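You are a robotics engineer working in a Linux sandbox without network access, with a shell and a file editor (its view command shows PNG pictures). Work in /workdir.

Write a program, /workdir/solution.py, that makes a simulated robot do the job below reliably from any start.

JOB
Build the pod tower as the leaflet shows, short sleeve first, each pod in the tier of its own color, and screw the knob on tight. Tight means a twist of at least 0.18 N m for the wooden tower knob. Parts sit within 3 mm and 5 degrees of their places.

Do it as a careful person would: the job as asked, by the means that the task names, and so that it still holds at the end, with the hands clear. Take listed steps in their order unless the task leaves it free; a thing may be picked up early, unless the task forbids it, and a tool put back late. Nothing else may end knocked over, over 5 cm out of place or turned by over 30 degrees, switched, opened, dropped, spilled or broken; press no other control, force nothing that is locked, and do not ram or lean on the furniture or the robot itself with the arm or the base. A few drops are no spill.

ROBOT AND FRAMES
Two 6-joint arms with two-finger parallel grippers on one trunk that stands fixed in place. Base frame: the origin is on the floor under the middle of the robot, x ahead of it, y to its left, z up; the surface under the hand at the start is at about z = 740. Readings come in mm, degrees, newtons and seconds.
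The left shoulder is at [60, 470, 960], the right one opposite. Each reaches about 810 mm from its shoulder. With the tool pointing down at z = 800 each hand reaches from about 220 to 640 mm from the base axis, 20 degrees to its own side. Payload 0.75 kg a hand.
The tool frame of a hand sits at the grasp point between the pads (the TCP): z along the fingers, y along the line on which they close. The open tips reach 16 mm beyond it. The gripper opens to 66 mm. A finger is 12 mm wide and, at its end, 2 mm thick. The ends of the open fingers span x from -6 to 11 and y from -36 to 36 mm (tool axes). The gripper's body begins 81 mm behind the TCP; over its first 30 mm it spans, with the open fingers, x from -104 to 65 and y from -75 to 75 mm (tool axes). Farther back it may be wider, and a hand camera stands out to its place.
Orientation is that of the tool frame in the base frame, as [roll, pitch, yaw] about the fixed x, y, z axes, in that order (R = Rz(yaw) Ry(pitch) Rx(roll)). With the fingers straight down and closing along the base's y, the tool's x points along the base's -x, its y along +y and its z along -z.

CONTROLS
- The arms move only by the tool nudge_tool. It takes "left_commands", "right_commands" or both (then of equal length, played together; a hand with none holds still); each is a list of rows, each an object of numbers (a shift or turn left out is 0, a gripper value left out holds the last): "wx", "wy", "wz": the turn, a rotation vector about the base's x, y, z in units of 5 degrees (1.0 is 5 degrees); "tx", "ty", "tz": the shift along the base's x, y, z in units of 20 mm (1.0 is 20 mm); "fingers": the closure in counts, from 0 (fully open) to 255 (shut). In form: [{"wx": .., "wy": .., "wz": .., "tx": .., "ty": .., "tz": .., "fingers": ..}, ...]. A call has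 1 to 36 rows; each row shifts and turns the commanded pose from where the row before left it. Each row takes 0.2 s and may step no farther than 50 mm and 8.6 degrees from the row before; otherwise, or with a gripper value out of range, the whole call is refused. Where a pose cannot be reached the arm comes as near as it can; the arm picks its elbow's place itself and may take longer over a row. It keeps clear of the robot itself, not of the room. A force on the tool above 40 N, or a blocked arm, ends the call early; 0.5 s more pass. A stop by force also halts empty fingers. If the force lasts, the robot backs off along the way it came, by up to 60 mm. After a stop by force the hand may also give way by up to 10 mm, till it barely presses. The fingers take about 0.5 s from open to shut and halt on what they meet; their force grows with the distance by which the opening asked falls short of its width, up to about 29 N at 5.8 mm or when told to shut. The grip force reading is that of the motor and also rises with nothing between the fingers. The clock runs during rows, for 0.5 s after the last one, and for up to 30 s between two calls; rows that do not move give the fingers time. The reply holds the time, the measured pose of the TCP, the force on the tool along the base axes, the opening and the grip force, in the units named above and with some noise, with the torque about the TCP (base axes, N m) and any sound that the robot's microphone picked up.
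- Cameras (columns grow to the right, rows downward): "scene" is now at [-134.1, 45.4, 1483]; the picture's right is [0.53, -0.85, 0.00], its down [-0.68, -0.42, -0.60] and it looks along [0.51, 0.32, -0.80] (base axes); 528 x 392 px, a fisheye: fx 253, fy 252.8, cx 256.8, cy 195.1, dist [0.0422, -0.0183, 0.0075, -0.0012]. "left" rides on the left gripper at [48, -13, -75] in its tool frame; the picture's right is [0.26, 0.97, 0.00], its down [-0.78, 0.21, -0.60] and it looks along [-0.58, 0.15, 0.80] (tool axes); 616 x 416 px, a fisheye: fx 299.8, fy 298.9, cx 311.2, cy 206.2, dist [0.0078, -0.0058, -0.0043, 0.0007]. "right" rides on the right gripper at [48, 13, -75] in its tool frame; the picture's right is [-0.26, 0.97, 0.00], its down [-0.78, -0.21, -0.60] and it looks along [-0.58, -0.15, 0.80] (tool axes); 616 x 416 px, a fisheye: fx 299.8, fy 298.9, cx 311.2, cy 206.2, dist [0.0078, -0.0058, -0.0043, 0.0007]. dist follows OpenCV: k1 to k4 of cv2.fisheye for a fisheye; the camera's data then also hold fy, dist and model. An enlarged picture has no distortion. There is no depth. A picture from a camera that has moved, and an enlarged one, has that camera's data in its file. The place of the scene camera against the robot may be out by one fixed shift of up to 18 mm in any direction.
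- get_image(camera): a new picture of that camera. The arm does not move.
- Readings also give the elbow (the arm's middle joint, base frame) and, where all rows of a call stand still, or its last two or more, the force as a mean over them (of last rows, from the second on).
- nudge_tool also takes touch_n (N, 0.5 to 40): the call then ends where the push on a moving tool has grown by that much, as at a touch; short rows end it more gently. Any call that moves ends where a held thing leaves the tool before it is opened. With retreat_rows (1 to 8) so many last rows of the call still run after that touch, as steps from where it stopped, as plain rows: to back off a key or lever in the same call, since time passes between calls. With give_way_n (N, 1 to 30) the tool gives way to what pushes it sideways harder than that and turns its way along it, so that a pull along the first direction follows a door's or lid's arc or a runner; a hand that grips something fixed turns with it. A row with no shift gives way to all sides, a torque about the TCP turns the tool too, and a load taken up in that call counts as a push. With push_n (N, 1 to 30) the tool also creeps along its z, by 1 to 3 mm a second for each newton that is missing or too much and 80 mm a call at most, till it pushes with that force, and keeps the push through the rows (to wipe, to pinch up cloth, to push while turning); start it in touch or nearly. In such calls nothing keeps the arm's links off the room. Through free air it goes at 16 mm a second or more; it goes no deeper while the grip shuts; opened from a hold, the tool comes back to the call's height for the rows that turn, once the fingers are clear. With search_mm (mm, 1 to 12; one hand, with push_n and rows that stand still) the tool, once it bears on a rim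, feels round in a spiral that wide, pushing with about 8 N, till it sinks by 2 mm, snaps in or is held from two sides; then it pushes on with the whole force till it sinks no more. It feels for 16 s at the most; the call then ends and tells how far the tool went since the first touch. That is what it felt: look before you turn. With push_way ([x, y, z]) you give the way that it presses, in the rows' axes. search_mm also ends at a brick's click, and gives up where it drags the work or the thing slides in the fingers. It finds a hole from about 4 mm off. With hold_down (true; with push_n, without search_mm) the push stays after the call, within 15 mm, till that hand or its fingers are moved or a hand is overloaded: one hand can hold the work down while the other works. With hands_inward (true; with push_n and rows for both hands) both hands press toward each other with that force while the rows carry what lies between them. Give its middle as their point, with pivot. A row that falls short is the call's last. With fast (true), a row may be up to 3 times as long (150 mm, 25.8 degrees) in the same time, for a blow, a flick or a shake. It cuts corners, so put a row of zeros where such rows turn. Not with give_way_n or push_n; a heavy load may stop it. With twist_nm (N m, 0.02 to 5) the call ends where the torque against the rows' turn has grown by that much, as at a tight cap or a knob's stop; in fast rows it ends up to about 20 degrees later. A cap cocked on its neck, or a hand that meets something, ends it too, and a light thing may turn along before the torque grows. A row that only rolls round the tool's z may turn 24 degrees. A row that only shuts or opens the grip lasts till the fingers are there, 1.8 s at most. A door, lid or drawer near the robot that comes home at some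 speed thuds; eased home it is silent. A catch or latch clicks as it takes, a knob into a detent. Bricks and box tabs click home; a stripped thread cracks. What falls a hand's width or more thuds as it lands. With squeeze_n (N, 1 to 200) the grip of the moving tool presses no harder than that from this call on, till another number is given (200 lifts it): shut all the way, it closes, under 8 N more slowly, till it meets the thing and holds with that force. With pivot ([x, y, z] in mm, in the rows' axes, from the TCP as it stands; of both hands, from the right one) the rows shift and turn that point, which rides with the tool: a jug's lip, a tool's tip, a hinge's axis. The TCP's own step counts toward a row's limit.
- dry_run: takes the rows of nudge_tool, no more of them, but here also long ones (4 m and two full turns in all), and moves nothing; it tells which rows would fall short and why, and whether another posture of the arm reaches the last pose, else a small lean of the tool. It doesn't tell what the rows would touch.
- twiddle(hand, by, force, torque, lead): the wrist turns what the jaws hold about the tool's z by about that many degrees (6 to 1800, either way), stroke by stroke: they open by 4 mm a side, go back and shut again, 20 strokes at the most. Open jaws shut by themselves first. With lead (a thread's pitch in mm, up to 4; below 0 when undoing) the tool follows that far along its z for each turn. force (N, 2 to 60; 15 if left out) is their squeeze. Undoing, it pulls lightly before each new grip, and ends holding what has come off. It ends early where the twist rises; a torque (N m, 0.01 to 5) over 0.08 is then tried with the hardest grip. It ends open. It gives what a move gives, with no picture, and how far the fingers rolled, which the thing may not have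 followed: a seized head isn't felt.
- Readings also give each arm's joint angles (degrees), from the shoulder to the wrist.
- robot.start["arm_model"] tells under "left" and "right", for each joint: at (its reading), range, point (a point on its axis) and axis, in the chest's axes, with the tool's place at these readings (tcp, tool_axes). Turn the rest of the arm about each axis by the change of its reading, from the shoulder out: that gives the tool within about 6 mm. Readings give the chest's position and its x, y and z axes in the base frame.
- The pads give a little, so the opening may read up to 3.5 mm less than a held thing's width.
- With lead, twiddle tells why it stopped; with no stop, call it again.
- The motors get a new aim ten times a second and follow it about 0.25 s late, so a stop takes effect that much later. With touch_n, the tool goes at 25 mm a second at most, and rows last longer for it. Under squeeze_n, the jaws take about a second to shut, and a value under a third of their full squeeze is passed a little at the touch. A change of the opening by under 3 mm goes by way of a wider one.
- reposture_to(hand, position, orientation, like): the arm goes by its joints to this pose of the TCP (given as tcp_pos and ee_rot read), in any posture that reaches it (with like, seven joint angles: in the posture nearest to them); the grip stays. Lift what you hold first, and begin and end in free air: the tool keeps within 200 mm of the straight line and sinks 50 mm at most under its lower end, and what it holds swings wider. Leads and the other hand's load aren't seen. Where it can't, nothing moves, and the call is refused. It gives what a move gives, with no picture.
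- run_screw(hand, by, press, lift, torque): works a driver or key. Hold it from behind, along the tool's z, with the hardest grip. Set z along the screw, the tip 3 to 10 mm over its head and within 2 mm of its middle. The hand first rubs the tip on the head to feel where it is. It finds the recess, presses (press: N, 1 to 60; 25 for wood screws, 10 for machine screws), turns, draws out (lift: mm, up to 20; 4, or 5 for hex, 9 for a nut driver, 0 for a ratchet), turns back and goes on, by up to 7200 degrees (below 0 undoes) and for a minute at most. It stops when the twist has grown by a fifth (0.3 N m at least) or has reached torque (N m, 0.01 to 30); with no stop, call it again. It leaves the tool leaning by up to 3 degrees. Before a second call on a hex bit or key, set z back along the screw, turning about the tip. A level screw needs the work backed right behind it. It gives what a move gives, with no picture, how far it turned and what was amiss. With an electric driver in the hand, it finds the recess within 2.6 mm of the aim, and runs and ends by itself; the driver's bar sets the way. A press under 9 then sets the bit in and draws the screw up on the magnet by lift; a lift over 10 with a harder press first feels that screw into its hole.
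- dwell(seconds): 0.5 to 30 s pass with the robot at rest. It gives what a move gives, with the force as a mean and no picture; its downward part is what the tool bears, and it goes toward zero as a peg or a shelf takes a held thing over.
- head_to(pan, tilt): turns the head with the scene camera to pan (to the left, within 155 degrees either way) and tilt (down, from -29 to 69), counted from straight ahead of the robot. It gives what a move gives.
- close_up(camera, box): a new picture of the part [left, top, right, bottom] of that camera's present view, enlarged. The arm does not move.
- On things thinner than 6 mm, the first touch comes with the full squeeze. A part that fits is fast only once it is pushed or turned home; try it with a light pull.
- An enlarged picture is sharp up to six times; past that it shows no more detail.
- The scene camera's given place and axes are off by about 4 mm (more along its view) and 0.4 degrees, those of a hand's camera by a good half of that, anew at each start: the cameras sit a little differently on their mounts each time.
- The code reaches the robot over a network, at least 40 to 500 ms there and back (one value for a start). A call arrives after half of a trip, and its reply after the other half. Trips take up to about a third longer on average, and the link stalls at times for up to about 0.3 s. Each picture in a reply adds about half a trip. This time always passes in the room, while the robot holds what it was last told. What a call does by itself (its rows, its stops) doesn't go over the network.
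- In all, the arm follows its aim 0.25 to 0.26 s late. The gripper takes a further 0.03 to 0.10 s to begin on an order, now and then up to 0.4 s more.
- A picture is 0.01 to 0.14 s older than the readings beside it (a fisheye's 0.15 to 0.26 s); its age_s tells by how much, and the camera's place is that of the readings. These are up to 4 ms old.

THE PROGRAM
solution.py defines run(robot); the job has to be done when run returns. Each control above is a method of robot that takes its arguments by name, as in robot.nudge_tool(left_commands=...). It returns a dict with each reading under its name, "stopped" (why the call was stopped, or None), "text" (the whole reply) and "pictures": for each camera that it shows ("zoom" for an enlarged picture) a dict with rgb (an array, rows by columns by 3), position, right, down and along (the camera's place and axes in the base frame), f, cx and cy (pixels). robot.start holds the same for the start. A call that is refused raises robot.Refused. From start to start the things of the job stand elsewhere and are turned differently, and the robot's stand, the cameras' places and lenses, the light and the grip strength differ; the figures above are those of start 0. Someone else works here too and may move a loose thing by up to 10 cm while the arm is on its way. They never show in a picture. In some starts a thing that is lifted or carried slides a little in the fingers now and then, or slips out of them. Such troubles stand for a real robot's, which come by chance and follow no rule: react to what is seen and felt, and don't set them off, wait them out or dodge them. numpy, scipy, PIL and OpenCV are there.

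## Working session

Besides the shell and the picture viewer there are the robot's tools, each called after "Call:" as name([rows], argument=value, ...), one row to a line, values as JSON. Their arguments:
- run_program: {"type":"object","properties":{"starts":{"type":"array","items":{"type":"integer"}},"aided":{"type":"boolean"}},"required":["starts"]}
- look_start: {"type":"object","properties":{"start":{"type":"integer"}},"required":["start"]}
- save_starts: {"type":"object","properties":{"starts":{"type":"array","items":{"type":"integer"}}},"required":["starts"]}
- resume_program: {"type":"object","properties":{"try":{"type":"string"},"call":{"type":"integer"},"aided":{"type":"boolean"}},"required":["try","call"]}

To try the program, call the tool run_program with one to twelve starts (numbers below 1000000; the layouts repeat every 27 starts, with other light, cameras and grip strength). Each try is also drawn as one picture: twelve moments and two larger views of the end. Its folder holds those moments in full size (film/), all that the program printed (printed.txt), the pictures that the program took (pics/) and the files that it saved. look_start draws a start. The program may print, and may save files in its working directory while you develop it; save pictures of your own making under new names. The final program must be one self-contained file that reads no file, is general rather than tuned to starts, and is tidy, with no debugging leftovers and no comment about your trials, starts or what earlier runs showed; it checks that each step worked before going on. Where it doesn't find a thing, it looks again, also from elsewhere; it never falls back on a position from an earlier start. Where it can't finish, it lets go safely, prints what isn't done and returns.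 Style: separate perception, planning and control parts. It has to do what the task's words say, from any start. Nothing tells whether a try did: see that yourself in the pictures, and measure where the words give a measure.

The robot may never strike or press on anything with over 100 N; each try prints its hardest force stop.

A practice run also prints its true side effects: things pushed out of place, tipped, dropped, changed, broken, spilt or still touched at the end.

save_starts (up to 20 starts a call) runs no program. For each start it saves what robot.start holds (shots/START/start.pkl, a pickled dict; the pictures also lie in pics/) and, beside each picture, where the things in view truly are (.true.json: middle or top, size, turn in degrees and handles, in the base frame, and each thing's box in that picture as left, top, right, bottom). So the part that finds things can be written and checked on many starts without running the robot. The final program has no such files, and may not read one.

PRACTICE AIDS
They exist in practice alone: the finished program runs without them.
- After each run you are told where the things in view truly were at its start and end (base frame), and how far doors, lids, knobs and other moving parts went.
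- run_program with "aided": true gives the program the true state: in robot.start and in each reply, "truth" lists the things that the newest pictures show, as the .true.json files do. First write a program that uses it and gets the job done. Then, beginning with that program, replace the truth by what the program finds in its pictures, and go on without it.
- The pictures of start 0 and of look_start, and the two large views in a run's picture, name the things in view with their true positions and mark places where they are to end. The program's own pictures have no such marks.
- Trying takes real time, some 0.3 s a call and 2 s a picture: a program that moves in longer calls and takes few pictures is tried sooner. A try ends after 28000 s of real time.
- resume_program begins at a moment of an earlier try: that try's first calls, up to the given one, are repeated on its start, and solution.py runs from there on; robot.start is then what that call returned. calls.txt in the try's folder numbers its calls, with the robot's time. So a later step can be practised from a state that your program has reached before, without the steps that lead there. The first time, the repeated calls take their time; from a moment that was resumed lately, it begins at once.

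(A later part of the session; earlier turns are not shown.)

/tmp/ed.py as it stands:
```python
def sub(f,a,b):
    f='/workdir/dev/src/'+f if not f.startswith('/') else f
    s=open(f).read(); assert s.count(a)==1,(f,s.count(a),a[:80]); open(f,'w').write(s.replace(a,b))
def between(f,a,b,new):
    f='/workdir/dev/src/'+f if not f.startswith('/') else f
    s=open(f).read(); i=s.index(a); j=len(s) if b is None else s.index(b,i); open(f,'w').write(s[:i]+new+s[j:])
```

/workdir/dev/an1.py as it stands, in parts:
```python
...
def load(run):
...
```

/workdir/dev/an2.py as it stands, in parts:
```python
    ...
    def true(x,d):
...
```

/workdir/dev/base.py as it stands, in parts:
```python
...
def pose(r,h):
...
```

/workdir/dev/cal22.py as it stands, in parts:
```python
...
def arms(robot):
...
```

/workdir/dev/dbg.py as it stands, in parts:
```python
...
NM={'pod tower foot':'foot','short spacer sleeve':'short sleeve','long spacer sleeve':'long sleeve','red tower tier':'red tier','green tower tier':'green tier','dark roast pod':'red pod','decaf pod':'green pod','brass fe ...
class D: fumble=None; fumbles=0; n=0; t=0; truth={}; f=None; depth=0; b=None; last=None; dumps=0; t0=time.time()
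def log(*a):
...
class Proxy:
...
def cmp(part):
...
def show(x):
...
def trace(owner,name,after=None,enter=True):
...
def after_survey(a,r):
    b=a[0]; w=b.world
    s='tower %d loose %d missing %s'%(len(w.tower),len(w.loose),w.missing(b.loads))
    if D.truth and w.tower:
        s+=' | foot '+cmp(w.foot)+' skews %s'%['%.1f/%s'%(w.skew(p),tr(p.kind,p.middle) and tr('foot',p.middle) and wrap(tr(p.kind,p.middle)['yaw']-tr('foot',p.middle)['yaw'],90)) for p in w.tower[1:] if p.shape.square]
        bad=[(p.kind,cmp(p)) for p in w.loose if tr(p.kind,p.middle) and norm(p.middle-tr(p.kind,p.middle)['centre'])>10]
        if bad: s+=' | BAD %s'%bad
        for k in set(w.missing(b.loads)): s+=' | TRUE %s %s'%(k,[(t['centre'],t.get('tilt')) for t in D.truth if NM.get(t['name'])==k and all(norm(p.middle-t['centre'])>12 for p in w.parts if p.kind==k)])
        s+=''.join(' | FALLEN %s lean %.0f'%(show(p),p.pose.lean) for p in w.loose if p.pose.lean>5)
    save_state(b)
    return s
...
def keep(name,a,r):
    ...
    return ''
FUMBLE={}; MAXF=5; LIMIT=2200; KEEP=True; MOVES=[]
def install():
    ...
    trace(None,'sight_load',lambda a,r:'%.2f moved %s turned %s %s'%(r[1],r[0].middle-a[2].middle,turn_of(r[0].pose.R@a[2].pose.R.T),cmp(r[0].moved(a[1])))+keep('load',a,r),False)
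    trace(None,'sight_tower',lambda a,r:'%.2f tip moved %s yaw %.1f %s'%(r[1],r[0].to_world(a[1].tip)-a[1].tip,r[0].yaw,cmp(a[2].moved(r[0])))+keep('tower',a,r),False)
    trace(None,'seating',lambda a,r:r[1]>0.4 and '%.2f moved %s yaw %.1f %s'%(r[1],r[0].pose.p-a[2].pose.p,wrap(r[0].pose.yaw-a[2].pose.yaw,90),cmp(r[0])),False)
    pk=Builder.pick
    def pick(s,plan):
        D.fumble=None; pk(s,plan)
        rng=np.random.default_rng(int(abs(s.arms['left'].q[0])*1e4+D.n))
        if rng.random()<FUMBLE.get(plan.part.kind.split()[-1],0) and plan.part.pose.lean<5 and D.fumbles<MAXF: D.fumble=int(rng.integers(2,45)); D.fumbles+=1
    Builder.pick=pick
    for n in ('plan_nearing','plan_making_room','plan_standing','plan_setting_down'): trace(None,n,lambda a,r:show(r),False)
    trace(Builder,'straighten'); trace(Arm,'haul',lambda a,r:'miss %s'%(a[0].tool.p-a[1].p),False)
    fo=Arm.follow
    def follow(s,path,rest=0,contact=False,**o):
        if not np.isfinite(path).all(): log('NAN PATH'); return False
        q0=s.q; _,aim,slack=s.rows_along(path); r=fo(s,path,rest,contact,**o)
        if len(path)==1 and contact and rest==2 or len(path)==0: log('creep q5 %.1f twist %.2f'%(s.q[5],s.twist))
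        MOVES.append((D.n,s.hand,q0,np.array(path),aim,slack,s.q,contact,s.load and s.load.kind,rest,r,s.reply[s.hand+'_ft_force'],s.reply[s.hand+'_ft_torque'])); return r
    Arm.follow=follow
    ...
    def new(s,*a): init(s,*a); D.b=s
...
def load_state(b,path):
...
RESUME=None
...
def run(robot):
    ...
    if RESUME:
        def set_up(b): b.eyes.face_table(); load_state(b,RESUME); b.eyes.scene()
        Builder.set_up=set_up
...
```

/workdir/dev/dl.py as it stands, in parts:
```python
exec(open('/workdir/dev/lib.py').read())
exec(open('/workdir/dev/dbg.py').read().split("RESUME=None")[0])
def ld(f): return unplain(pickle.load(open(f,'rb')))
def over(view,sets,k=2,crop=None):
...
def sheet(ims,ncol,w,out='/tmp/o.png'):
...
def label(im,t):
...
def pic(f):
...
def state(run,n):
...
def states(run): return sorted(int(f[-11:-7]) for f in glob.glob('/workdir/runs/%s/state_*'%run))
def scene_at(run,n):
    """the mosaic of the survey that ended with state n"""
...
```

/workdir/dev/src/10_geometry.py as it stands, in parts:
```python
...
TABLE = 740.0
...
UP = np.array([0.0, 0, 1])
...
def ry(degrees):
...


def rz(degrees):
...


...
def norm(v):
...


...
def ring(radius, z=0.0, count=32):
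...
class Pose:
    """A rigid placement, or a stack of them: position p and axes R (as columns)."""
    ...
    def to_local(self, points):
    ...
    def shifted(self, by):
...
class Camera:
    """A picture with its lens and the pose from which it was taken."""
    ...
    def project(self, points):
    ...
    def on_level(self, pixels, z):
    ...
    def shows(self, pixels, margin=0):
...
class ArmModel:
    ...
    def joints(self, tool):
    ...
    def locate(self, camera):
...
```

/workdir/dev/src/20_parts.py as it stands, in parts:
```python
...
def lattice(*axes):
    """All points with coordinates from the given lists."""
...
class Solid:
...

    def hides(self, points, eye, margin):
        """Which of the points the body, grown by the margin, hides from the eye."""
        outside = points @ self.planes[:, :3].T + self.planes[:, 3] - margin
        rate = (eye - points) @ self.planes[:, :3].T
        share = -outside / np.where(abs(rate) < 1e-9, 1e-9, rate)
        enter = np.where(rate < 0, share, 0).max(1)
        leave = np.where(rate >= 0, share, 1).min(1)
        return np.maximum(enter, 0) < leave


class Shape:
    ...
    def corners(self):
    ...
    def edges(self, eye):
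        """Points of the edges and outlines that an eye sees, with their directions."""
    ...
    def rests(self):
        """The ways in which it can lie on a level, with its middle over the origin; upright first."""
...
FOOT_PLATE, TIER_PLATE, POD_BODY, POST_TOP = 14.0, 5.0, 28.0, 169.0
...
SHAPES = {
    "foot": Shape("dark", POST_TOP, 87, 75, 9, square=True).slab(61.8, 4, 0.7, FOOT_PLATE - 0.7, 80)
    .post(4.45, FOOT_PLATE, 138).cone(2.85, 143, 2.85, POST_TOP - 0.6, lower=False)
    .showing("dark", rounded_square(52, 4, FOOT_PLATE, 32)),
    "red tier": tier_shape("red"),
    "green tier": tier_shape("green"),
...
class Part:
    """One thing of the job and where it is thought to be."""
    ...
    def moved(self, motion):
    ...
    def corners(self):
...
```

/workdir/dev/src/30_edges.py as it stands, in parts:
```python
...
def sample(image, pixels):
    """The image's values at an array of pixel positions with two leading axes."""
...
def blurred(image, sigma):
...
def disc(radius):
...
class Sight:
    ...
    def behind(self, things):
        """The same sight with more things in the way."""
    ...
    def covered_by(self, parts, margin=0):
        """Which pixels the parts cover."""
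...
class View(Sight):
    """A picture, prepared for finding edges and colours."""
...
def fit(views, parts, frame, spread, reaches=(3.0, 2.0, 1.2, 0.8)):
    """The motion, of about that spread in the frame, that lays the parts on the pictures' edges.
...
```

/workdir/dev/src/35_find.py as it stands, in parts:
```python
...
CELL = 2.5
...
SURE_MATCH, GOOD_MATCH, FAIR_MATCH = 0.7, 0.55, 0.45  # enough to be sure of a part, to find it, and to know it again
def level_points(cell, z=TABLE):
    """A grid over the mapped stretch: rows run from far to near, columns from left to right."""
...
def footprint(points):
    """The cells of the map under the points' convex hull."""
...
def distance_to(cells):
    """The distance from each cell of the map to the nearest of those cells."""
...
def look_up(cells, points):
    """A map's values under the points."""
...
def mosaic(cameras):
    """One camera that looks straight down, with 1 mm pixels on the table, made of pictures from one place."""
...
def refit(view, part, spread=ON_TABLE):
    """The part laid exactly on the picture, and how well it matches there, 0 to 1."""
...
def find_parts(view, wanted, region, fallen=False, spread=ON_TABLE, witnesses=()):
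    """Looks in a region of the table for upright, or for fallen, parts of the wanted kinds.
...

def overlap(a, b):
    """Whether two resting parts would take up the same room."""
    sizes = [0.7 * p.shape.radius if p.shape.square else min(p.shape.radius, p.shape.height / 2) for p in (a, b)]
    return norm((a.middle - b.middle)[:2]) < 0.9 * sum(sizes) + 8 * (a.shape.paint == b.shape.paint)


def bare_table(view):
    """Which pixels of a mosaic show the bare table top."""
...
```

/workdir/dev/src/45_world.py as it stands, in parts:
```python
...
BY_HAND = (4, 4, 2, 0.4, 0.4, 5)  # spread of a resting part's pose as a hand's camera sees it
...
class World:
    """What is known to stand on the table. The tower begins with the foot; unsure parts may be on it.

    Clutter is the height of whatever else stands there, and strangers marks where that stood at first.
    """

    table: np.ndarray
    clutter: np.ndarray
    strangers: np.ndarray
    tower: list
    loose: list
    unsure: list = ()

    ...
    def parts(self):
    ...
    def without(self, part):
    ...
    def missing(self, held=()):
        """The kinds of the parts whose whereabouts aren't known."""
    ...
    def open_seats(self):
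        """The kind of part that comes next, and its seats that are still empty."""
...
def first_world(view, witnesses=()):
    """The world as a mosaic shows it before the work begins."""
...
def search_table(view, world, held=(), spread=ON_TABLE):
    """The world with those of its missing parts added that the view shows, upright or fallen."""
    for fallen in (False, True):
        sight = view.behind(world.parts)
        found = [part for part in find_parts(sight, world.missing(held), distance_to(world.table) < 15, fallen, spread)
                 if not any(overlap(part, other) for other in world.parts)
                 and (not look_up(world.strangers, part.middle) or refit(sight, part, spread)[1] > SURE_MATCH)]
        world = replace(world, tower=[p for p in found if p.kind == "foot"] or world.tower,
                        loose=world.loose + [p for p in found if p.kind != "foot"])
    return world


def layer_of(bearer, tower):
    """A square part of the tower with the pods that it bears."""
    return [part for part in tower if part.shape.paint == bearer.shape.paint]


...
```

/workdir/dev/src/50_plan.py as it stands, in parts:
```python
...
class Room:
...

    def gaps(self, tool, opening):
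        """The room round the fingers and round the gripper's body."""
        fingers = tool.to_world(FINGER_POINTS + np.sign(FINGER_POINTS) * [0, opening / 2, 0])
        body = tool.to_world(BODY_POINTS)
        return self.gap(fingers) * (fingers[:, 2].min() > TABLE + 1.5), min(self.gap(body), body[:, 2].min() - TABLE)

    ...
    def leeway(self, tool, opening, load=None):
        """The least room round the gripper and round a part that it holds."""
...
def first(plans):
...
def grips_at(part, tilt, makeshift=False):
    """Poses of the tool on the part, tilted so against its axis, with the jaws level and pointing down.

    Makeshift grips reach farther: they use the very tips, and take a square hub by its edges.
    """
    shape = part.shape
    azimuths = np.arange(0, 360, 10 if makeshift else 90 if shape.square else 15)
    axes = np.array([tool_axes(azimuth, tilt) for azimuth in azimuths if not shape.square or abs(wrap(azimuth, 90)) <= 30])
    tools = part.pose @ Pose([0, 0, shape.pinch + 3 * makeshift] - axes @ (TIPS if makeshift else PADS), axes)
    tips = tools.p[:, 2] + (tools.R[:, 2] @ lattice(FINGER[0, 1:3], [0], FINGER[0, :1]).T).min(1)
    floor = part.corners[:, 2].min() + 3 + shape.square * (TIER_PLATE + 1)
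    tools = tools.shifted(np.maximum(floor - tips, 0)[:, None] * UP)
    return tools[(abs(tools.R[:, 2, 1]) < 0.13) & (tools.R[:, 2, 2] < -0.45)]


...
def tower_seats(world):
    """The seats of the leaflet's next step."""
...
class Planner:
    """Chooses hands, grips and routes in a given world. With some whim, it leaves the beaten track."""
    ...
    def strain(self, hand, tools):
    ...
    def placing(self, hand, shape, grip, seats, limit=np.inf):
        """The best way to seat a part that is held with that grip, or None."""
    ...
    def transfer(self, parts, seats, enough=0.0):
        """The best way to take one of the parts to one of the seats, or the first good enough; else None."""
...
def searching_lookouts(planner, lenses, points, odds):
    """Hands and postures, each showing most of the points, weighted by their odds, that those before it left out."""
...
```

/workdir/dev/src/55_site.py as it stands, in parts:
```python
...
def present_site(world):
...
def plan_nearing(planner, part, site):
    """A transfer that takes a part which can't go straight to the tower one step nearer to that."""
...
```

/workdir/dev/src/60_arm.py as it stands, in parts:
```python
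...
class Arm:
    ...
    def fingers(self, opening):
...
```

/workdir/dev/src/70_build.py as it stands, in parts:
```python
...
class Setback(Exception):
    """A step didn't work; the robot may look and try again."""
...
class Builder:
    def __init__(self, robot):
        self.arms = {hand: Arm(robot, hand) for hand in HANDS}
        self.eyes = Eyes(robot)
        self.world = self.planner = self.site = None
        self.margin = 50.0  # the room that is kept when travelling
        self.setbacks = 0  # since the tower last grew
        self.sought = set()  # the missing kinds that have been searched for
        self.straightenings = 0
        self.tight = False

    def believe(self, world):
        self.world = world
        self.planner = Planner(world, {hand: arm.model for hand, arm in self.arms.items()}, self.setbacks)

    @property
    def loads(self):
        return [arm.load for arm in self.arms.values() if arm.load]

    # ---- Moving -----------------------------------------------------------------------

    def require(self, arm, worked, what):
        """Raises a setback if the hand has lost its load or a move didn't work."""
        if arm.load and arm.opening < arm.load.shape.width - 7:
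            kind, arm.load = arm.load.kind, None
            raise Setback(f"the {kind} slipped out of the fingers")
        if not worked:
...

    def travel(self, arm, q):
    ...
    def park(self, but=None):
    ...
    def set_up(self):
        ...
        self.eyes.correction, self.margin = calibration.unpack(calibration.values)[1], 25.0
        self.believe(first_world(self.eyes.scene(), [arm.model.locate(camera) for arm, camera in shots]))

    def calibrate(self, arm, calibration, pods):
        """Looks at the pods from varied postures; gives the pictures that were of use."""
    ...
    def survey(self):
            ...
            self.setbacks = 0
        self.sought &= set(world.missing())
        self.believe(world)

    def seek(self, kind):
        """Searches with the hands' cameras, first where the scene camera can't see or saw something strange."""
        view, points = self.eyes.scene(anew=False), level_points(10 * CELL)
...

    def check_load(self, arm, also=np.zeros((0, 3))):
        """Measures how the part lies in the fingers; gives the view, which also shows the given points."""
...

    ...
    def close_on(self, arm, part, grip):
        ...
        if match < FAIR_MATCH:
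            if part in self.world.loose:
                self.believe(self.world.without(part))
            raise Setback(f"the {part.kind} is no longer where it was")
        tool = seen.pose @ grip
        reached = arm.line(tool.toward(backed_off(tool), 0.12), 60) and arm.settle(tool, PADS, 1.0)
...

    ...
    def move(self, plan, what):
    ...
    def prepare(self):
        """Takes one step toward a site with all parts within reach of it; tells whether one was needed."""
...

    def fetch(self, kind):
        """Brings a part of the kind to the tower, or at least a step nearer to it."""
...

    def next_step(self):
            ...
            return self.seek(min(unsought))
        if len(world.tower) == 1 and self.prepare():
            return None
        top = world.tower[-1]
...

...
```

```bash
cd /workdir; ls runs | tail -30; cat dev/lib.py | head -20; cat dev/v8.py; df -h /workdir | tail -1; du -sh runs
```

```text
027_start10
027_start11
027_start12
027_start13
027_start14
027_start15
027_start2
027_start4
027_start6
027_start7
027_start8
027_start9
028_start16
028_start17
028_start18
028_start19
028_start20
028_start21
028_start22
028_start23
028_start24
028_start25
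028_start26
029_start10
029_start2
029_start24
029_start25
029_start4
029_start7
029_start8
import glob,pickle,sys,time
for f in sorted(glob.glob('/workdir/dev/src/*.py')): exec(compile(open(f).read(),f,'exec'))
np.set_printoptions(precision=2,suppress=True,linewidth=200)
# offline planning rehearsal on saved surveys, with the Builder's own decisions; args: seed starts..
exec(open('/workdir/dev/dl.py').read())
class FakeArm:
    load=None
    def __init__(s,h,rng): s.hand=h; s.model=ArmModel(h)
def desc(p): 
    t=p.part.pose@p.grip; return '%s%s%d'%(''.join(w[0] for w in p.part.kind.split()),p.placing.hand[0].upper(),180-t.lean+.5)+('(c%.0f)'%p.cost if p.cost>4.5 else '')+('>%d,%d'%tuple(p.placing.goal.p[:2]) if p.placing.seat.on=='table' else '')+('/lean%d'%p.placing.goal.lean if 5<p.placing.goal.lean<175 else '')
class Fake(Builder):
    def __init__(s,w,rng):
        s.arms={h:FakeArm(h,rng) for h in HANDS}; s.site=None; s.sought=set(); s.setbacks=0; s.straightenings=0; s.rng=rng; s.txt=[]; s.believe(w); s.moves=0
    def move(s,p,what):
        if p is None: raise Stuck(what)
        s.moves+=1
        w=s.world.without(p.part)
        if s.rng and (s.moves==1 or s.rng.random()<0.06):
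            for _ in range(50):
                rests=p.part.shape.rests(); rest=rests[s.rng.integers(len(rests))] if s.moves>1 or p.part.kind=='knob' else Pose()
                a=p.part.pose.p if s.moves==1 else p.part.pose.p+s.rng.random()*(p.placing.goal.p-p.part.pose.p)
                q=p.part.at(Pose([*(a[:2]+75*rz(s.rng.random()*360)[:2,0]),TABLE],rz(s.rng.random()*360))@rest)
                taken=np.any([~w.table,w.clutter>0,*(footprint(x.corners) for x in w.parts)],axis=0)
                if look_up(distance_to(taken),q.corners).min()>4: s.txt.append('[%s to %d,%d lean %d]'%(q.kind,*q.middle[:2],q.pose.lean)); return s.believe(replace(w,loose=w.loose+[q]))
        q=Part(p.part.kind,p.placing.seat.pose); s.txt.append(desc(p))
        s.believe(replace(w,loose=w.loose+[q]) if p.placing.seat.on=='table' else replace(w,tower=w.tower+[q]))
    def drag(s,site):
        pose=site.pose if not s.rng else Pose(site.pose.p+[*s.rng.normal(0,4,2),0],rz(site.pose.yaw+s.rng.normal(0,2)))
        s.txt.append('drag%s>%d,%d'%(site.hand[0].upper(),*pose.p[:2])); s.believe(replace(s.world,tower=[s.world.foot.at(pose)]))
    def seek(s,k): raise Stuck('missing '+k)
def world_of(s):
    f='/tmp/w%d.pkl'%s
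    if not os.path.exists(f):
        out=pickle.load(open(glob.glob(f'/workdir/runs/02[018]_start{s}/survey.pkl')[0],'rb'))
        w=first_world(View(mosaic([Camera(p) for p,t in out])))
        for p in list(w.loose):
            t=min(out[0][1],key=lambda t:norm((p.middle-t['centre'])[:2]))
            if NM.get(t['name'])!=p.kind: print('  (%s taken for %s)'%(t['name'],p.kind)); w=w.without(p)
        for t in out[0][1]:
            k=NM.get(t['name'])
            if k and k in w.missing() and all(norm((p.middle-t['centre'])[:2])>35 for p in w.parts): print('  (not seen: %s)'%k); w.loose.append(Part(k,Pose([*t['centre'][:2],TABLE])))
        pickle.dump(plain(w),open(f,'wb'))
    return ld(f)
if __name__=='__main__':
  seed=int(sys.argv[1])
  for s in map(int,sys.argv[2:]):
    b=Fake(world_of(s),np.random.default_rng(seed*100+s) if seed else None); t0=time.time(); res='ok'
    try:
        for i in range(45):
            if len(b.world.tower)==15: break
            b.next_step()
        else: res='LOOP'
    except Stuck as e: res='STUCK %s'%e
    if res!='ok': pickle.dump(plain(b.world),open('/tmp/bad_%d_%d.pkl'%(seed,s),'wb'))
    print(s,res,'%d moves %.0fs'%(b.moves,time.time()-t0),' '.join(t for t in b.txt if '>' in t or '[' in t or '(' in t),flush=True)
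/dev/vda        252G  4.4G   77G   6% /
2.8G	runs
```

```bash
cd /workdir; cat > /tmp/t1.py <<'E'
exec(open('/workdir/dev/dl.py').read())
def changed_pixels(before, after, explained, thr=0.2):
    change = (norm(blurred(after.image - before.image, 1.5)) > thr) & ~bare_table(after)[1] & ~after.covered_by(explained, 4)
    change = cv2.morphologyEx(change.astype(np.uint8), cv2.MORPH_OPEN, disc(3))
    _, _, stats, middles = cv2.connectedComponentsWithStats(cv2.morphologyEx(change, cv2.MORPH_CLOSE, disc(6)))
    return middles[1:], stats[1:, cv2.CC_STAT_AREA]
for run in sys.argv[1:]:
    ns=states(run); prev=None
    for n in ns:
        try: v=scene_at(run,n)
        except Exception as e: print(run,n,'no scene',e); break
        st=state(run,n); w=st['world']
        if prev:
            fresh=[p for p in w.parts if all(norm(p.middle-o.middle)>4 or o.kind!=p.kind for o in prev[1].parts)]
            m,a=changed_pixels(prev[0],v,fresh)
            if len(m) or w.missing(): print(run,n,w.missing(),[(v.camera.on_level(x,TABLE+15)[:2].round().tolist(),int(y)) for x,y in zip(m,a)],flush=True)
        prev=(v,w)
E
python /tmp/t1.py 029_start25 029_start7 029_start4 027_start7 027_start9 2>&1 | cut -c1-260
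```

```text
029_start25 146 [] [([676.0, 184.0], 60)]
029_start25 185 [] [([390.0, 92.0], 970)]
029_start25 192 ['short sleeve'] []
029_start25 212 ['short sleeve'] []
029_start25 218 ['short sleeve'] []
029_start7 83 [] [([337.0, -106.0], 450)]
029_start7 100 ['red pod', 'knob'] [([572.0, -139.0], 1655), ([552.0, -200.0], 3358)]
029_start7 124 ['short sleeve'] [([398.0, -340.0], 1208)]
029_start7 132 ['short sleeve'] []
029_start7 144 ['short sleeve'] []
029_start7 156 ['short sleeve'] []
029_start7 168 ['short sleeve'] []
029_start7 180 ['short sleeve'] []
029_start7 192 ['short sleeve'] []
029_start4 64 [] [([613.0, -5.0], 726)]
029_start4 358 [] [([450.0, 78.0], 33), ([380.0, 35.0], 36), ([378.0, 21.0], 36)]
029_start4 461 [] [([360.0, 111.0], 1376)]
029_start4 520 [] [([431.0, 96.0], 74), ([403.0, 105.0], 40), ([359.0, 82.0], 287)]
029_start4 545 [] [([464.0, 109.0], 86), ([414.0, 111.0], 84), ([392.0, 170.0], 65), ([371.0, 153.0], 79), ([364.0, 126.0], 74)]
029_start4 559 ['red pod'] []
029_start4 606 [] [([466.0, 97.0], 97)]
029_start4 623 ['long sleeve'] [([508.0, 127.0], 112), ([492.0, 66.0], 122), ([471.0, 143.0], 413), ([468.0, 56.0], 250), ([432.0, 183.0], 1415), ([414.0, 65.0], 207), ([409.0, 134.0], 240), ([389.0, 88.0], 796), ([381.0, 46.0], 119), ([362.0, 59.0], 62)]
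029_start4 695 [] [([461.0, 126.0], 125)]
027_start9 198 [] [([335.0, 51.0], 1045)]
027_start9 227 [] [([434.0, 66.0], 40), ([394.0, 53.0], 386), ([383.0, 91.0], 40), ([347.0, 29.0], 66)]
027_start9 250 [] [([416.0, 81.0], 133)]
027_start9 273 [] [([340.0, 107.0], 114)]
027_start9 298 [] [([455.0, 105.0], 64), ([429.0, 120.0], 161), ([412.0, 12.0], 51), ([386.0, 30.0], 88)]
027_start9 323 [] [([433.0, 86.0], 33)]
027_start9 353 ['green tier'] []
027_start9 373 [] [([384.0, 66.0], 1556)]
027_start9 402 [] [([482.0, 93.0], 64), ([444.0, 140.0], 50)]
027_start9 425 [] [([477.0, 122.0], 54), ([391.0, 118.0], 718)]
027_start9 448 [] [([538.0, 58.0], 469), ([545.0, 17.0], 196), ([478.0, 143.0], 99), ([461.0, 62.0], 531), ([420.0, -4.0], 95), ([399.0, 124.0], 163), ([397.0, 53.0], 641)]
027_start9 469 [] [([531.0, 82.0], 128), ([531.0, 119.0], 227), ([496.0, 137.0], 1017), ([502.0, 18.0], 56), ([450.0, 112.0], 230), ([431.0, 91.0], 299), ([442.0, -12.0], 70), ([394.0, 107.0], 463)]
027_start9 501 [] [([485.0, 96.0], 323)]
027_start9 618 [] [([505.0, 108.0], 1042), ([479.0, 16.0], 46), ([437.0, 46.0], 64)]
```

```bash
cd /workdir; cat > /tmp/t2.py <<'E'
exec(open('/workdir/dev/dl.py').read())
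ims=[]
for run in ['029_start25','029_start7','029_start4','027_start9']:
    n=states(run)[0]; v=scene_at(run,n); w=state(run,n)['world']
    ims.append(label(v.camera.rgb.copy(),run))
    h=cv2.applyColorMap(np.clip(w.clutter*1.2,0,255).astype(np.uint8),cv2.COLORMAP_JET)[...,::-1].copy(); h[w.clutter==0]=0; h[(w.clutter==0)&w.table]=70
    ims.append(h)
sheet(ims,2,750)
E
python /tmp/t2.py; cat shots/0/*.true.json 2>/dev/null | head -c 100; python - <<'E'
import json,glob
f=sorted(glob.glob('/workdir/shots/*/pics/*scene*.true.json')+glob.glob('/workdir/shots/*/*scene*.true.json'))
print(len(f))
import collections
c=collections.defaultdict(list)
for x in f:
    d=json.load(open(x)); d=d if isinstance(d,list) else d.get('things',d)
    for t in d: c[t['name']].append(t.get('size'))
for k,v in c.items(): print(k,len(v),v[0])
E
```

```text
40
pod tower foot 40 [125.0, 125.0, 169.0]
red tower tier 40 [122.0, 122.0, 24.0]
dark roast pod 160 [46.0, 46.0, 44.0]
long spacer sleeve 40 [21.0, 21.0, 54.0]
green tower tier 40 [122.0, 122.0, 24.0]
decaf pod 160 [46.0, 46.0, 44.0]
brass ferrule 40 [28.0, 28.0, 12.0]
wooden tower knob 40 [34.0, 34.0, 34.0]
short spacer sleeve 38 [21.0, 21.0, 28.0]
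whole shallot 21 [54.0, 34.0, 31.0]
leaflet 3 [420.0, 193.0, 265.0]
rosemary carton 1 [120.0, 45.0, 22.0]
```

View /tmp/o.png

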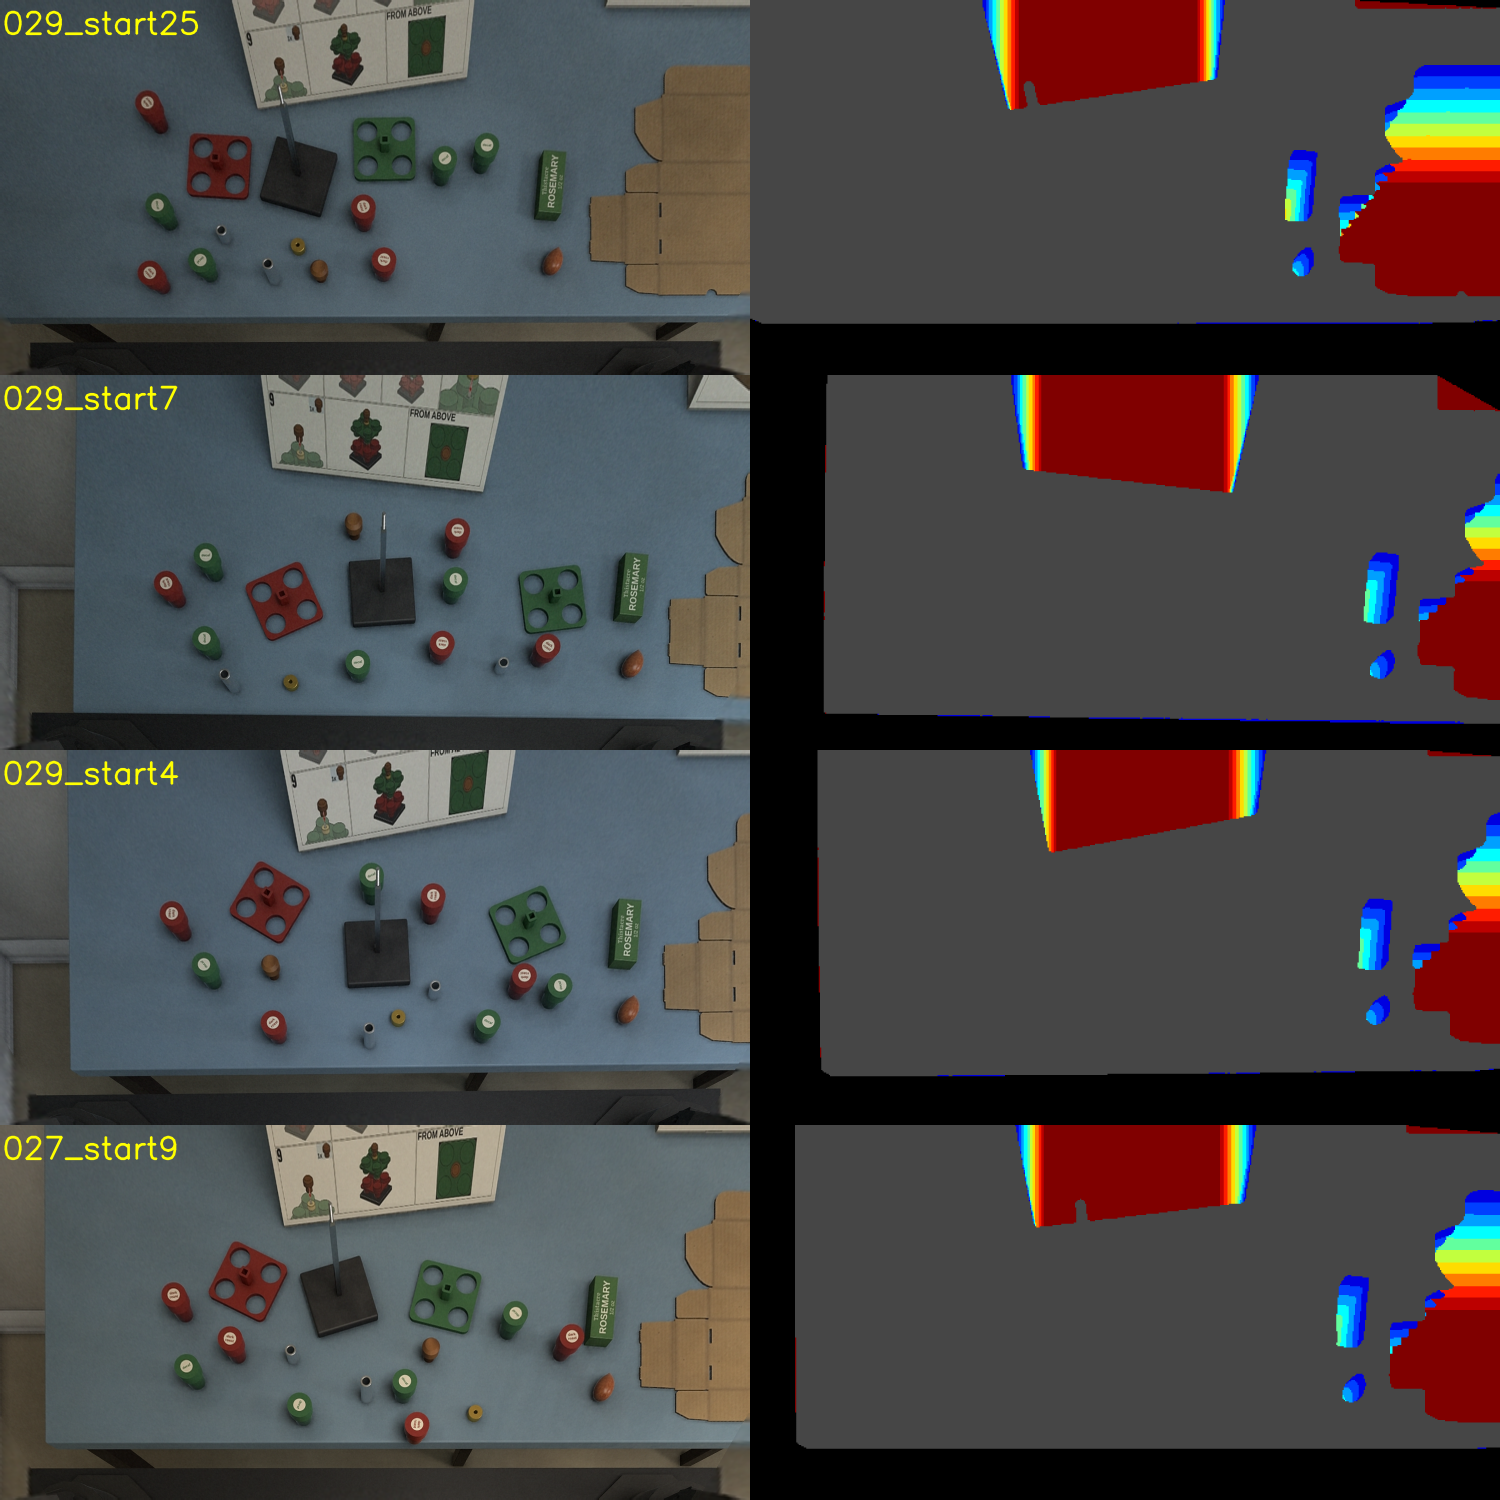

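```bash
cd /workdir; cp -r dev/src /tmp/src_029; cat > /tmp/e1.py <<'E'
exec(open('/tmp/ed.py').read())
sub('20_parts.py','''    def hides(self, points, eye, margin):
        return self.shape.hides(self.pose.to_local(points), self.pose.to_local(eye), margin)
''','''    @property
    def perched(self):
        """Whether it rests on something other than the table."""
        return self.corners[:, 2].min() > TABLE + 3 or all(abs(self.pose.lean - r.lean) > 5 for r in self.shape.rests())

    def hides(self, points, eye, margin):
        return self.shape.hides(self.pose.to_local(points), self.pose.to_local(eye), margin)
''')
sub('35_find.py','''def overlap(a, b):''','''def attitudes(shape):
    """Axes of a part in all ways of lying that look different, some 20 degrees apart."""
    for lean in range(0, 61, 12) if shape.square else range(0, 91 if shape.two_way else 181, 18):
        for azimuth in np.linspace(0, 360, int(18 * np.sin(np.radians(lean))) + 1, endpoint=False):
            for spin in range(0, 90, 12) if shape.square else [0]:
                yield rz(azimuth) @ ry(lean) @ rz(spin - azimuth)


def find_stray(views, kind, places):
    """The best match for a part that lies in any way, and on whatever, near one of the places."""
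    shape, options = SHAPES[kind], []
    steps = np.arange(-4, 5) * (8 if shape.square else 3.5)
    shifts = lattice(steps, steps, steps[1:-1] / (1 + shape.square))
    for place, axes in itertools.product(places, attitudes(shape)):
        part = Part(kind, Pose(place - shape.height / 2 * axes[:, 2], axes))
        merits = sum(view.merits([part], shifts, 4.0 if shape.square else 2.0) for view in views)
        merits[part.corners[:, 2].min() + shifts[:, 2] < TABLE - 6] = 0
        options.append((merits.max(), part.moved(Pose(shifts[merits.argmax()]))))
    matches = []
    for _, part in sorted(options, key=lambda option: -option[0])[:12]:
        for reaches in ((6.0, 4.0, 3.0), (3.0, 2.0, 1.5)):
            part = part.moved(fit(views, [part], Pose(part.middle), (4, 4, 4, 10, 10, 10), reaches)[0])
        shares = sorted(refit(view, part, (1.5, 1.5, 1.5, 2, 2, 2))[1] for view in views)
        matches.append((part, np.mean(shares[1:])))
    return max(matches, key=lambda match: match[1])


def overlap(a, b):''')
sub('45_world.py','''        found = [part for part in find_parts(sight, world.missing(held), distance_to(world.table) < 15, fallen, spread)
                 if not any(overlap(part, other) for other in world.parts)
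''','''        found = [part for part in find_parts(sight, world.missing(held), distance_to(world.table) < 15, fallen, spread)
                 if not any(overlap(part, other) for other in world.parts) and look_up(world.table, part.middle)
''')
sub('45_world.py','''def layer_of(bearer, tower):''','''def changed_patches(earlier, later):
    """The middles of the patches, the largest first, in which two mosaics differ more than their worlds do."""
    (before, old), (after, new) = earlier, later
    fresh = [p for p in new.parts if all(p.kind != q.kind or norm(p.middle - q.middle) > 4 for q in old.parts)]
    explained = after.covered_by(fresh, 4) | (after.covered_by(old.parts, 8) & bare_table(after)[1])
    change = ((norm(blurred(after.image - before.image, 1.5)) > 0.2) & ~explained).astype(np.uint8)
    change = cv2.morphologyEx(cv2.morphologyEx(change, cv2.MORPH_OPEN, disc(3)), cv2.MORPH_CLOSE, disc(6))
    _, _, stats, middles = cv2.connectedComponentsWithStats(change)
    return [middles[k] for k in np.argsort(-stats[:, cv2.CC_STAT_AREA]) if k and stats[k, cv2.CC_STAT_AREA] > 120]


def layer_of(bearer, tower):''')
sub('45_world.py','''    Clutter is the height of whatever else stands there, and strangers marks where that stood at first.
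''','''    Clutter is the height of whatever else stands there. Strangers marks where that stood at first,
    and where something was wrongly taken for a part.
''')
sub('70_build.py','''        self.sought = set()  # the missing kinds that have been searched for
''','''        self.sought = set()  # the missing kinds that have been searched for
        self.surveyed = None  # the last mosaic and the world that it showed
        self.suspects = []  # pixels of the mosaic at which a missing part may have come to lie
''')
sub('70_build.py','''        self.believe(first_world(self.eyes.scene(), [arm.model.locate(camera) for arm, camera in shots]))
''','''        self.believe(first_world(self.eyes.scene(), [arm.model.locate(camera) for arm, camera in shots]))
        self.surveyed = self.eyes.scene(anew=False), self.world
''')
sub('70_build.py','''        self.sought &= set(world.missing())
        self.believe(world)
''','''        self.sought &= set(world.missing())
        earlier, self.surveyed = self.surveyed, (self.eyes.scene(anew=False), world)
        self.suspects = changed_patches(earlier, self.surveyed) + self.suspects if self.setbacks or world.missing() else []
        self.believe(world)
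''')
between('70_build.py','''    def seek(self, kind):''','''    def check_load(''','''    def look_round(self, points, odds, count, focus=None):
        """Gives what the hands' cameras see of the points from so many places."""
        for hand, q in itertools.islice(searching_lookouts(self.planner, self.eyes.lenses, points, odds), count):
            self.park(but=hand)
            self.travel(self.arms[hand], q)
            yield self.eyes.hand(self.arms[hand], focus)

    def inspect(self, pixel):
        """Looks from close by for missing parts, lying in whatever way, behind a pixel of the mosaic."""
        scene = self.eyes.scene(anew=False)
        places = self.planner.room.perches(scene.camera, pixel)
        reach = max(SHAPES[kind].radius for kind in self.world.missing()) + 25
        around = np.concatenate([ring(reach, count=8) + place for place in places])
        views = [scene, *self.look_round(places, np.ones(len(places)), 3, around)]
        for kind in sorted(set(self.world.missing())) if len(views) > 2 else ():
            part, match = find_stray([view.behind(self.world.parts) for view in views], kind, places)
            if match > GOOD_MATCH:
                self.believe(replace(self.world, loose=self.world.loose + [part]))

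    def seek(self, kind):
        """Searches with the hands' cameras, first where the scene camera saw a change or can't see at all."""
        wanting = self.world.missing().count(kind)
        for _ in range(min(len(self.suspects), 4)):
            self.inspect(self.suspects.pop(0))
            if self.world.missing().count(kind) < wanting:
                return self.park()
        scene, points, table = self.eyes.scene(anew=False), level_points(10 * CELL), self.world.table[::10, ::10]
        hidden = sample(scene.covered_by(self.world.parts).astype(np.float32), scene.camera.project(points)) > 0.5
        odds = 0.05 + hidden + (distance_to(self.world.clutter > 0) < 20)[::10, ::10]
        for view in self.look_round(points[table], odds[table], 10):
            self.believe(search_table(view, self.world, self.loads, BY_HAND))
            if self.world.missing().count(kind) < wanting:
                return self.park()
        raise Setback(f"could not find the {kind}")

''')
sub('50_plan.py','''    def gaps(self, tool, opening):''','''    def perches(self, camera, pixel):
        """Places on a camera's line of sight at which a small thing might rest in view."""
        places = []
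        for point in camera.on_level(np.tile(pixel, (40, 1)), TABLE + np.linspace(205, 10, 40)):
            gap = min(self.gap(point[None]), point[2] - TABLE)
            if gap < 15 and (not places or norm(point - places[-1]) > 20):
                places.append(point)
        return np.array(places)

    def gaps(self, tool, opening):''')
sub('70_build.py','''            if part in self.world.loose:
                self.believe(self.world.without(part))
''','''            if part in self.world.loose:
                self.suspects.insert(0, self.surveyed[0].camera.project(part.middle))
                self.believe(replace(self.world.without(part), strangers=self.world.strangers | footprint(part.corners)))
''')
sub('70_build.py','''        if len(world.tower) == 1 and self.prepare():
''','''        if plan := first(way(self.planner, part, self.site or present_site(world)) for way in (plan_nearing, plan_standing)
                         for part in world.loose if part.perched and part.kind != kind):
            return self.move(plan, "take a part off another")
        if len(world.tower) == 1 and self.prepare():
''')
E
python /tmp/e1.py; grep -n "strangers" dev/src/*
```

```text
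dev/src/45_world.py:19:    strangers: np.ndarray
dev/src/45_world.py:81:                 and (not look_up(world.strangers, part.middle) or refit(sight, part, spread)[1] > SURE_MATCH)]
dev/src/70_build.py:196:                self.believe(replace(self.world.without(part), strangers=self.world.strangers | footprint(part.corners)))
```

```bash
cd /workdir; cat > /tmp/e2.py <<'E'
exec(open('/tmp/ed.py').read())
between('50_plan.py','''    def perches(self, camera, pixel):''','''    def gaps(self, tool, opening):''','''    def perches(self, camera, pixel, reach):
        """Places on a camera's line of sight that are within reach of something to rest on, and not hidden."""
        places = []
        for point in camera.on_level(np.tile(pixel, (40, 1)), TABLE + np.linspace(205, 10, 40)):
            if min(self.gap(point[None]), point[2] - TABLE) < reach and (not places or norm(point - places[-1]) > 20):
                places.append(point)
            if not any(self.gap(near[None]) for near in point + ring(9, count=4)):
                break
        return np.array(places)

''')
sub('70_build.py','''        scene = self.eyes.scene(anew=False)
        places = self.planner.room.perches(scene.camera, pixel)
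        reach = max(SHAPES[kind].radius for kind in self.world.missing()) + 25
        around = np.concatenate([ring(reach, count=8) + place for place in places])
        views = [scene, *self.look_round(places, np.ones(len(places)), 3, around)]
        for kind in sorted(set(self.world.missing())) if len(views) > 2 else ():
''','''        scene, kinds = self.surveyed[0], sorted(set(self.world.missing()))
        size = max(max(SHAPES[kind].radius, SHAPES[kind].height) for kind in kinds)
        places = self.planner.room.perches(scene.camera, pixel, size / 2 + 5)
        around = np.concatenate([ring(size + 10, count=8) + place for place in places])
        views = [scene, *self.look_round(places, np.ones(len(places)), 3, around)]
        for kind in kinds if len(views) > 2 else ():
''')
sub('70_build.py','''        scene, points, table = self.eyes.scene(anew=False), level_points''','''        scene, points, table = self.surveyed[0], level_points''')
between('70_build.py','''        if plan := first(way(self.planner, part, self.site or present_site(world))''','''        if len(world.tower) == 1 and self.prepare():''','''        if plan := first(self.plan_freeing(part) for part in world.loose if part.perched):
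            return self.move(plan, "take a part off another")
''')
sub('70_build.py','''    def fetch(self, kind):''','''    def plan_freeing(self, part):
        """A transfer that takes a part off whatever it lies on: to the tower if it is due, else to the table."""
        due = self.site is None and part.kind == self.world.open_seats()[0]
        detours = (way(self.planner, part, self.site or present_site(self.world)) for way in (plan_nearing, plan_standing))
        return due and self.planner.transfer([part], tower_seats(self.world)) or first(detours)

    def fetch(self, kind):''')
sub('50_plan.py','''    floor = part.corners[:, 2].min() + 3 + shape.square * (TIER_PLATE + 1)
''','''    floor = max(part.corners[:, 2].min() + 3 + shape.square * (TIER_PLATE + 1), TABLE + makeshift * (TIER_PLATE + 2.5))
''')
sub('50_plan.py','''(abs(tools.R[:, 2, 1]) < 0.13) &''','''(abs(tools.R[:, 2, 1]) < (0.4 if makeshift else 0.13)) &''')
sub('50_plan.py','''    Makeshift grips reach farther: they use the very tips, and take a square hub by its edges.''','''    Makeshift grips get to more places: they use the very tips, may be aslant, and take a square hub by its edges.''')
d='/workdir/dev/dbg.py'
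sub(d,"FUMBLE={}; MAXF=5;","AIMED={}; FUMBLE={}; MAXF=5;")
sub(d,"    Builder.pick=pick\n","""        D.fresh=plan.part.pose.lean<5 and not plan.part.perched
    Builder.pick=pick
    pl=Builder.place
    def place(s,placing):
        arm=s.arms[placing.hand]; rng=np.random.default_rng(int(abs(s.arms['left'].q[0])*1e4+D.n))
        if D.fresh and rng.random()<AIMED.get(arm.load.kind.split()[-1],0) and D.fumbles<MAXF and s.setbacks==0:
            for _ in range(60):
                ts=[p for p in s.world.parts if p.shape.square]+[s.world.foot]*2+[s.world.parts[rng.integers(len(s.world.parts))]]
                t=ts[rng.integers(len(ts))]; mid=arm.load.moved(arm.tool).middle
                tool=arm.tool.shifted((t.middle+[*rng.uniform(-1,1,2)*(t.shape.radius*0.7+5),0]-mid)*[1,1,0]); need=rng.uniform(12,70)
                while s.planner.room.leeway(tool,arm.opening+22,arm.load)<need and tool.p[2]<1100: tool=tool.shifted(5*UP)
                if s.planner.strain(arm.hand,tool)<3:
                    D.fumbles+=1; s.travel(arm,arm.model.joints(tool)); log('FUMBLE over',show(t),'from',arm.load.moved(arm.tool).middle)
                    arm.fingers(min(66,arm.load.shape.width+22)); arm.fingers(0); s.require(arm,True,''); break
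        D.fresh=False
        return pl(s,placing)
    Builder.place=place
    trace(None,'find_stray',lambda a,r:'%.2f %s %s places %d'%(r[1],show(r[0]),cmp(r[0]),len(a[2]))+keep('stray',a,r),False); trace(Builder,'inspect')
""")
sub(d,"class D: fumble=None;","class D: fresh=False; fumble=None;")
sub(d,"load_state(b,RESUME); b.eyes.scene()","load_state(b,RESUME); b.surveyed=b.eyes.scene(),b.world")
sub(d,"for p in w.loose if p.pose.lean>5)","for p in w.loose if p.pose.lean>5 or p.perched)+' suspects %d'%len(b.suspects)*bool(b.suspects)")
E
python /tmp/e2.py; cat > /tmp/t3.py <<'E'
exec(open('/workdir/dev/dl.py').read())
# the stray matcher on the pictures that the old search took
for run,n,true in (('029_start25',192,(383,84,768)),('029_start7',124,(404,-333,756))):
    st=state(run,n); w=st['world']; v=scene_at(run,n); true=np.array(true,float)
    px=v.camera.project(true+[4,-4,0]); pl=Planner(w,st['models']); places=pl.room.perches(v.camera,px,19); print(places)
    views=[]
    for f in sorted(glob.glob(f'/workdir/runs/{run}/pics/*_left.png')+glob.glob(f'/workdir/runs/{run}/pics/*_right.png'))[-12:]:
        h=f[:-4].split('_')[-1]; cam=st['models'][h].locate(Camera(pic(f))); u=cam.project(true)
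        if cam.shows(u,30) and norm(cam.pose.p-true)<520: views.append((norm(cam.pose.p-true),View(cam)))
    views=[x[1] for x in sorted(views,key=lambda x:x[0])][:3]; print(len(views))
    t=time.time(); vs=[x.behind(w.parts) for x in [v]+views]
    p,m=find_stray(vs,'short sleeve',places); print(p.middle,p.pose.lean,m,p.perched,time.time()-t)
    for k in ('ferrule','long sleeve','red pod','knob'): q,m=find_stray(vs,k,places); print('  ',k,q.middle,m)
    w2=replace(w,loose=w.loose+[p]); pl=Planner(w2,st['models']); print(show(pl.transfer([p],tower_seats(w2))),show(plan_nearing(pl,p,present_site(w2))))
    sheet([over(x,[([p],(255,255,0))],4,30) for x in vs],4,350,'/tmp/o_%s.png'%run)
a=[cv2.imread('/tmp/o_%s.png'%r) for r in ('029_start25','029_start7')]; cv2.imwrite('/tmp/o.png',np.concatenate(a))
E
python /tmp/t3.py
```

```text
[[385.6  79.8 770. ]
 [399.6  81.8 750. ]]
2
[378.8  83.8 773.9] 13.92787212254602 0.5231711615060939 True 4.858452558517456
   ferrule [382.2  62.8 780. ] 0.30812430568679433
   long sleeve [387.3  82.9 761.1] 0.644630771788534
   red pod [395.6  67.8 781.5] 0.1407964620348084
   knob [383.6  83.6 757.6] 0.1280944371994084
T(short sleeve@[382.2  84.1 760.3] tilt53 cost2.5 Pl(left post [382.3 119.5 754. ] rel40)) T(short sleeve@[382.2  84.1 760.3] tilt53 cost1.2 Pl(left table [420. 280. 740.] rel0))
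[[ 405.2 -335.2  760. ]]
3
[ 406.8 -334.7  759.8] 61.154528238287924 0.6380983128969817 True 4.5667853355407715
   ferrule [ 399.4 -337.8  745.3] 0.4832291181703286
   long sleeve [ 388.9 -347.1  756.8] 0.6485861593445154
   red pod [ 390.9 -348.9  768.2] 0.15454371823095114
   knob [ 425.1 -327.4  771.6] 0.150574224381284
T(short sleeve@[ 415.7 -326.2  753. ] tilt12 cost1.8 Pl(right post [343.6 -30.4 754. ] rel25)) T(short sleeve@[ 415.7 -326.2  753. ] tilt12 cost1.6 Pl(right table [ 460. -240.  740.] rel0))
```

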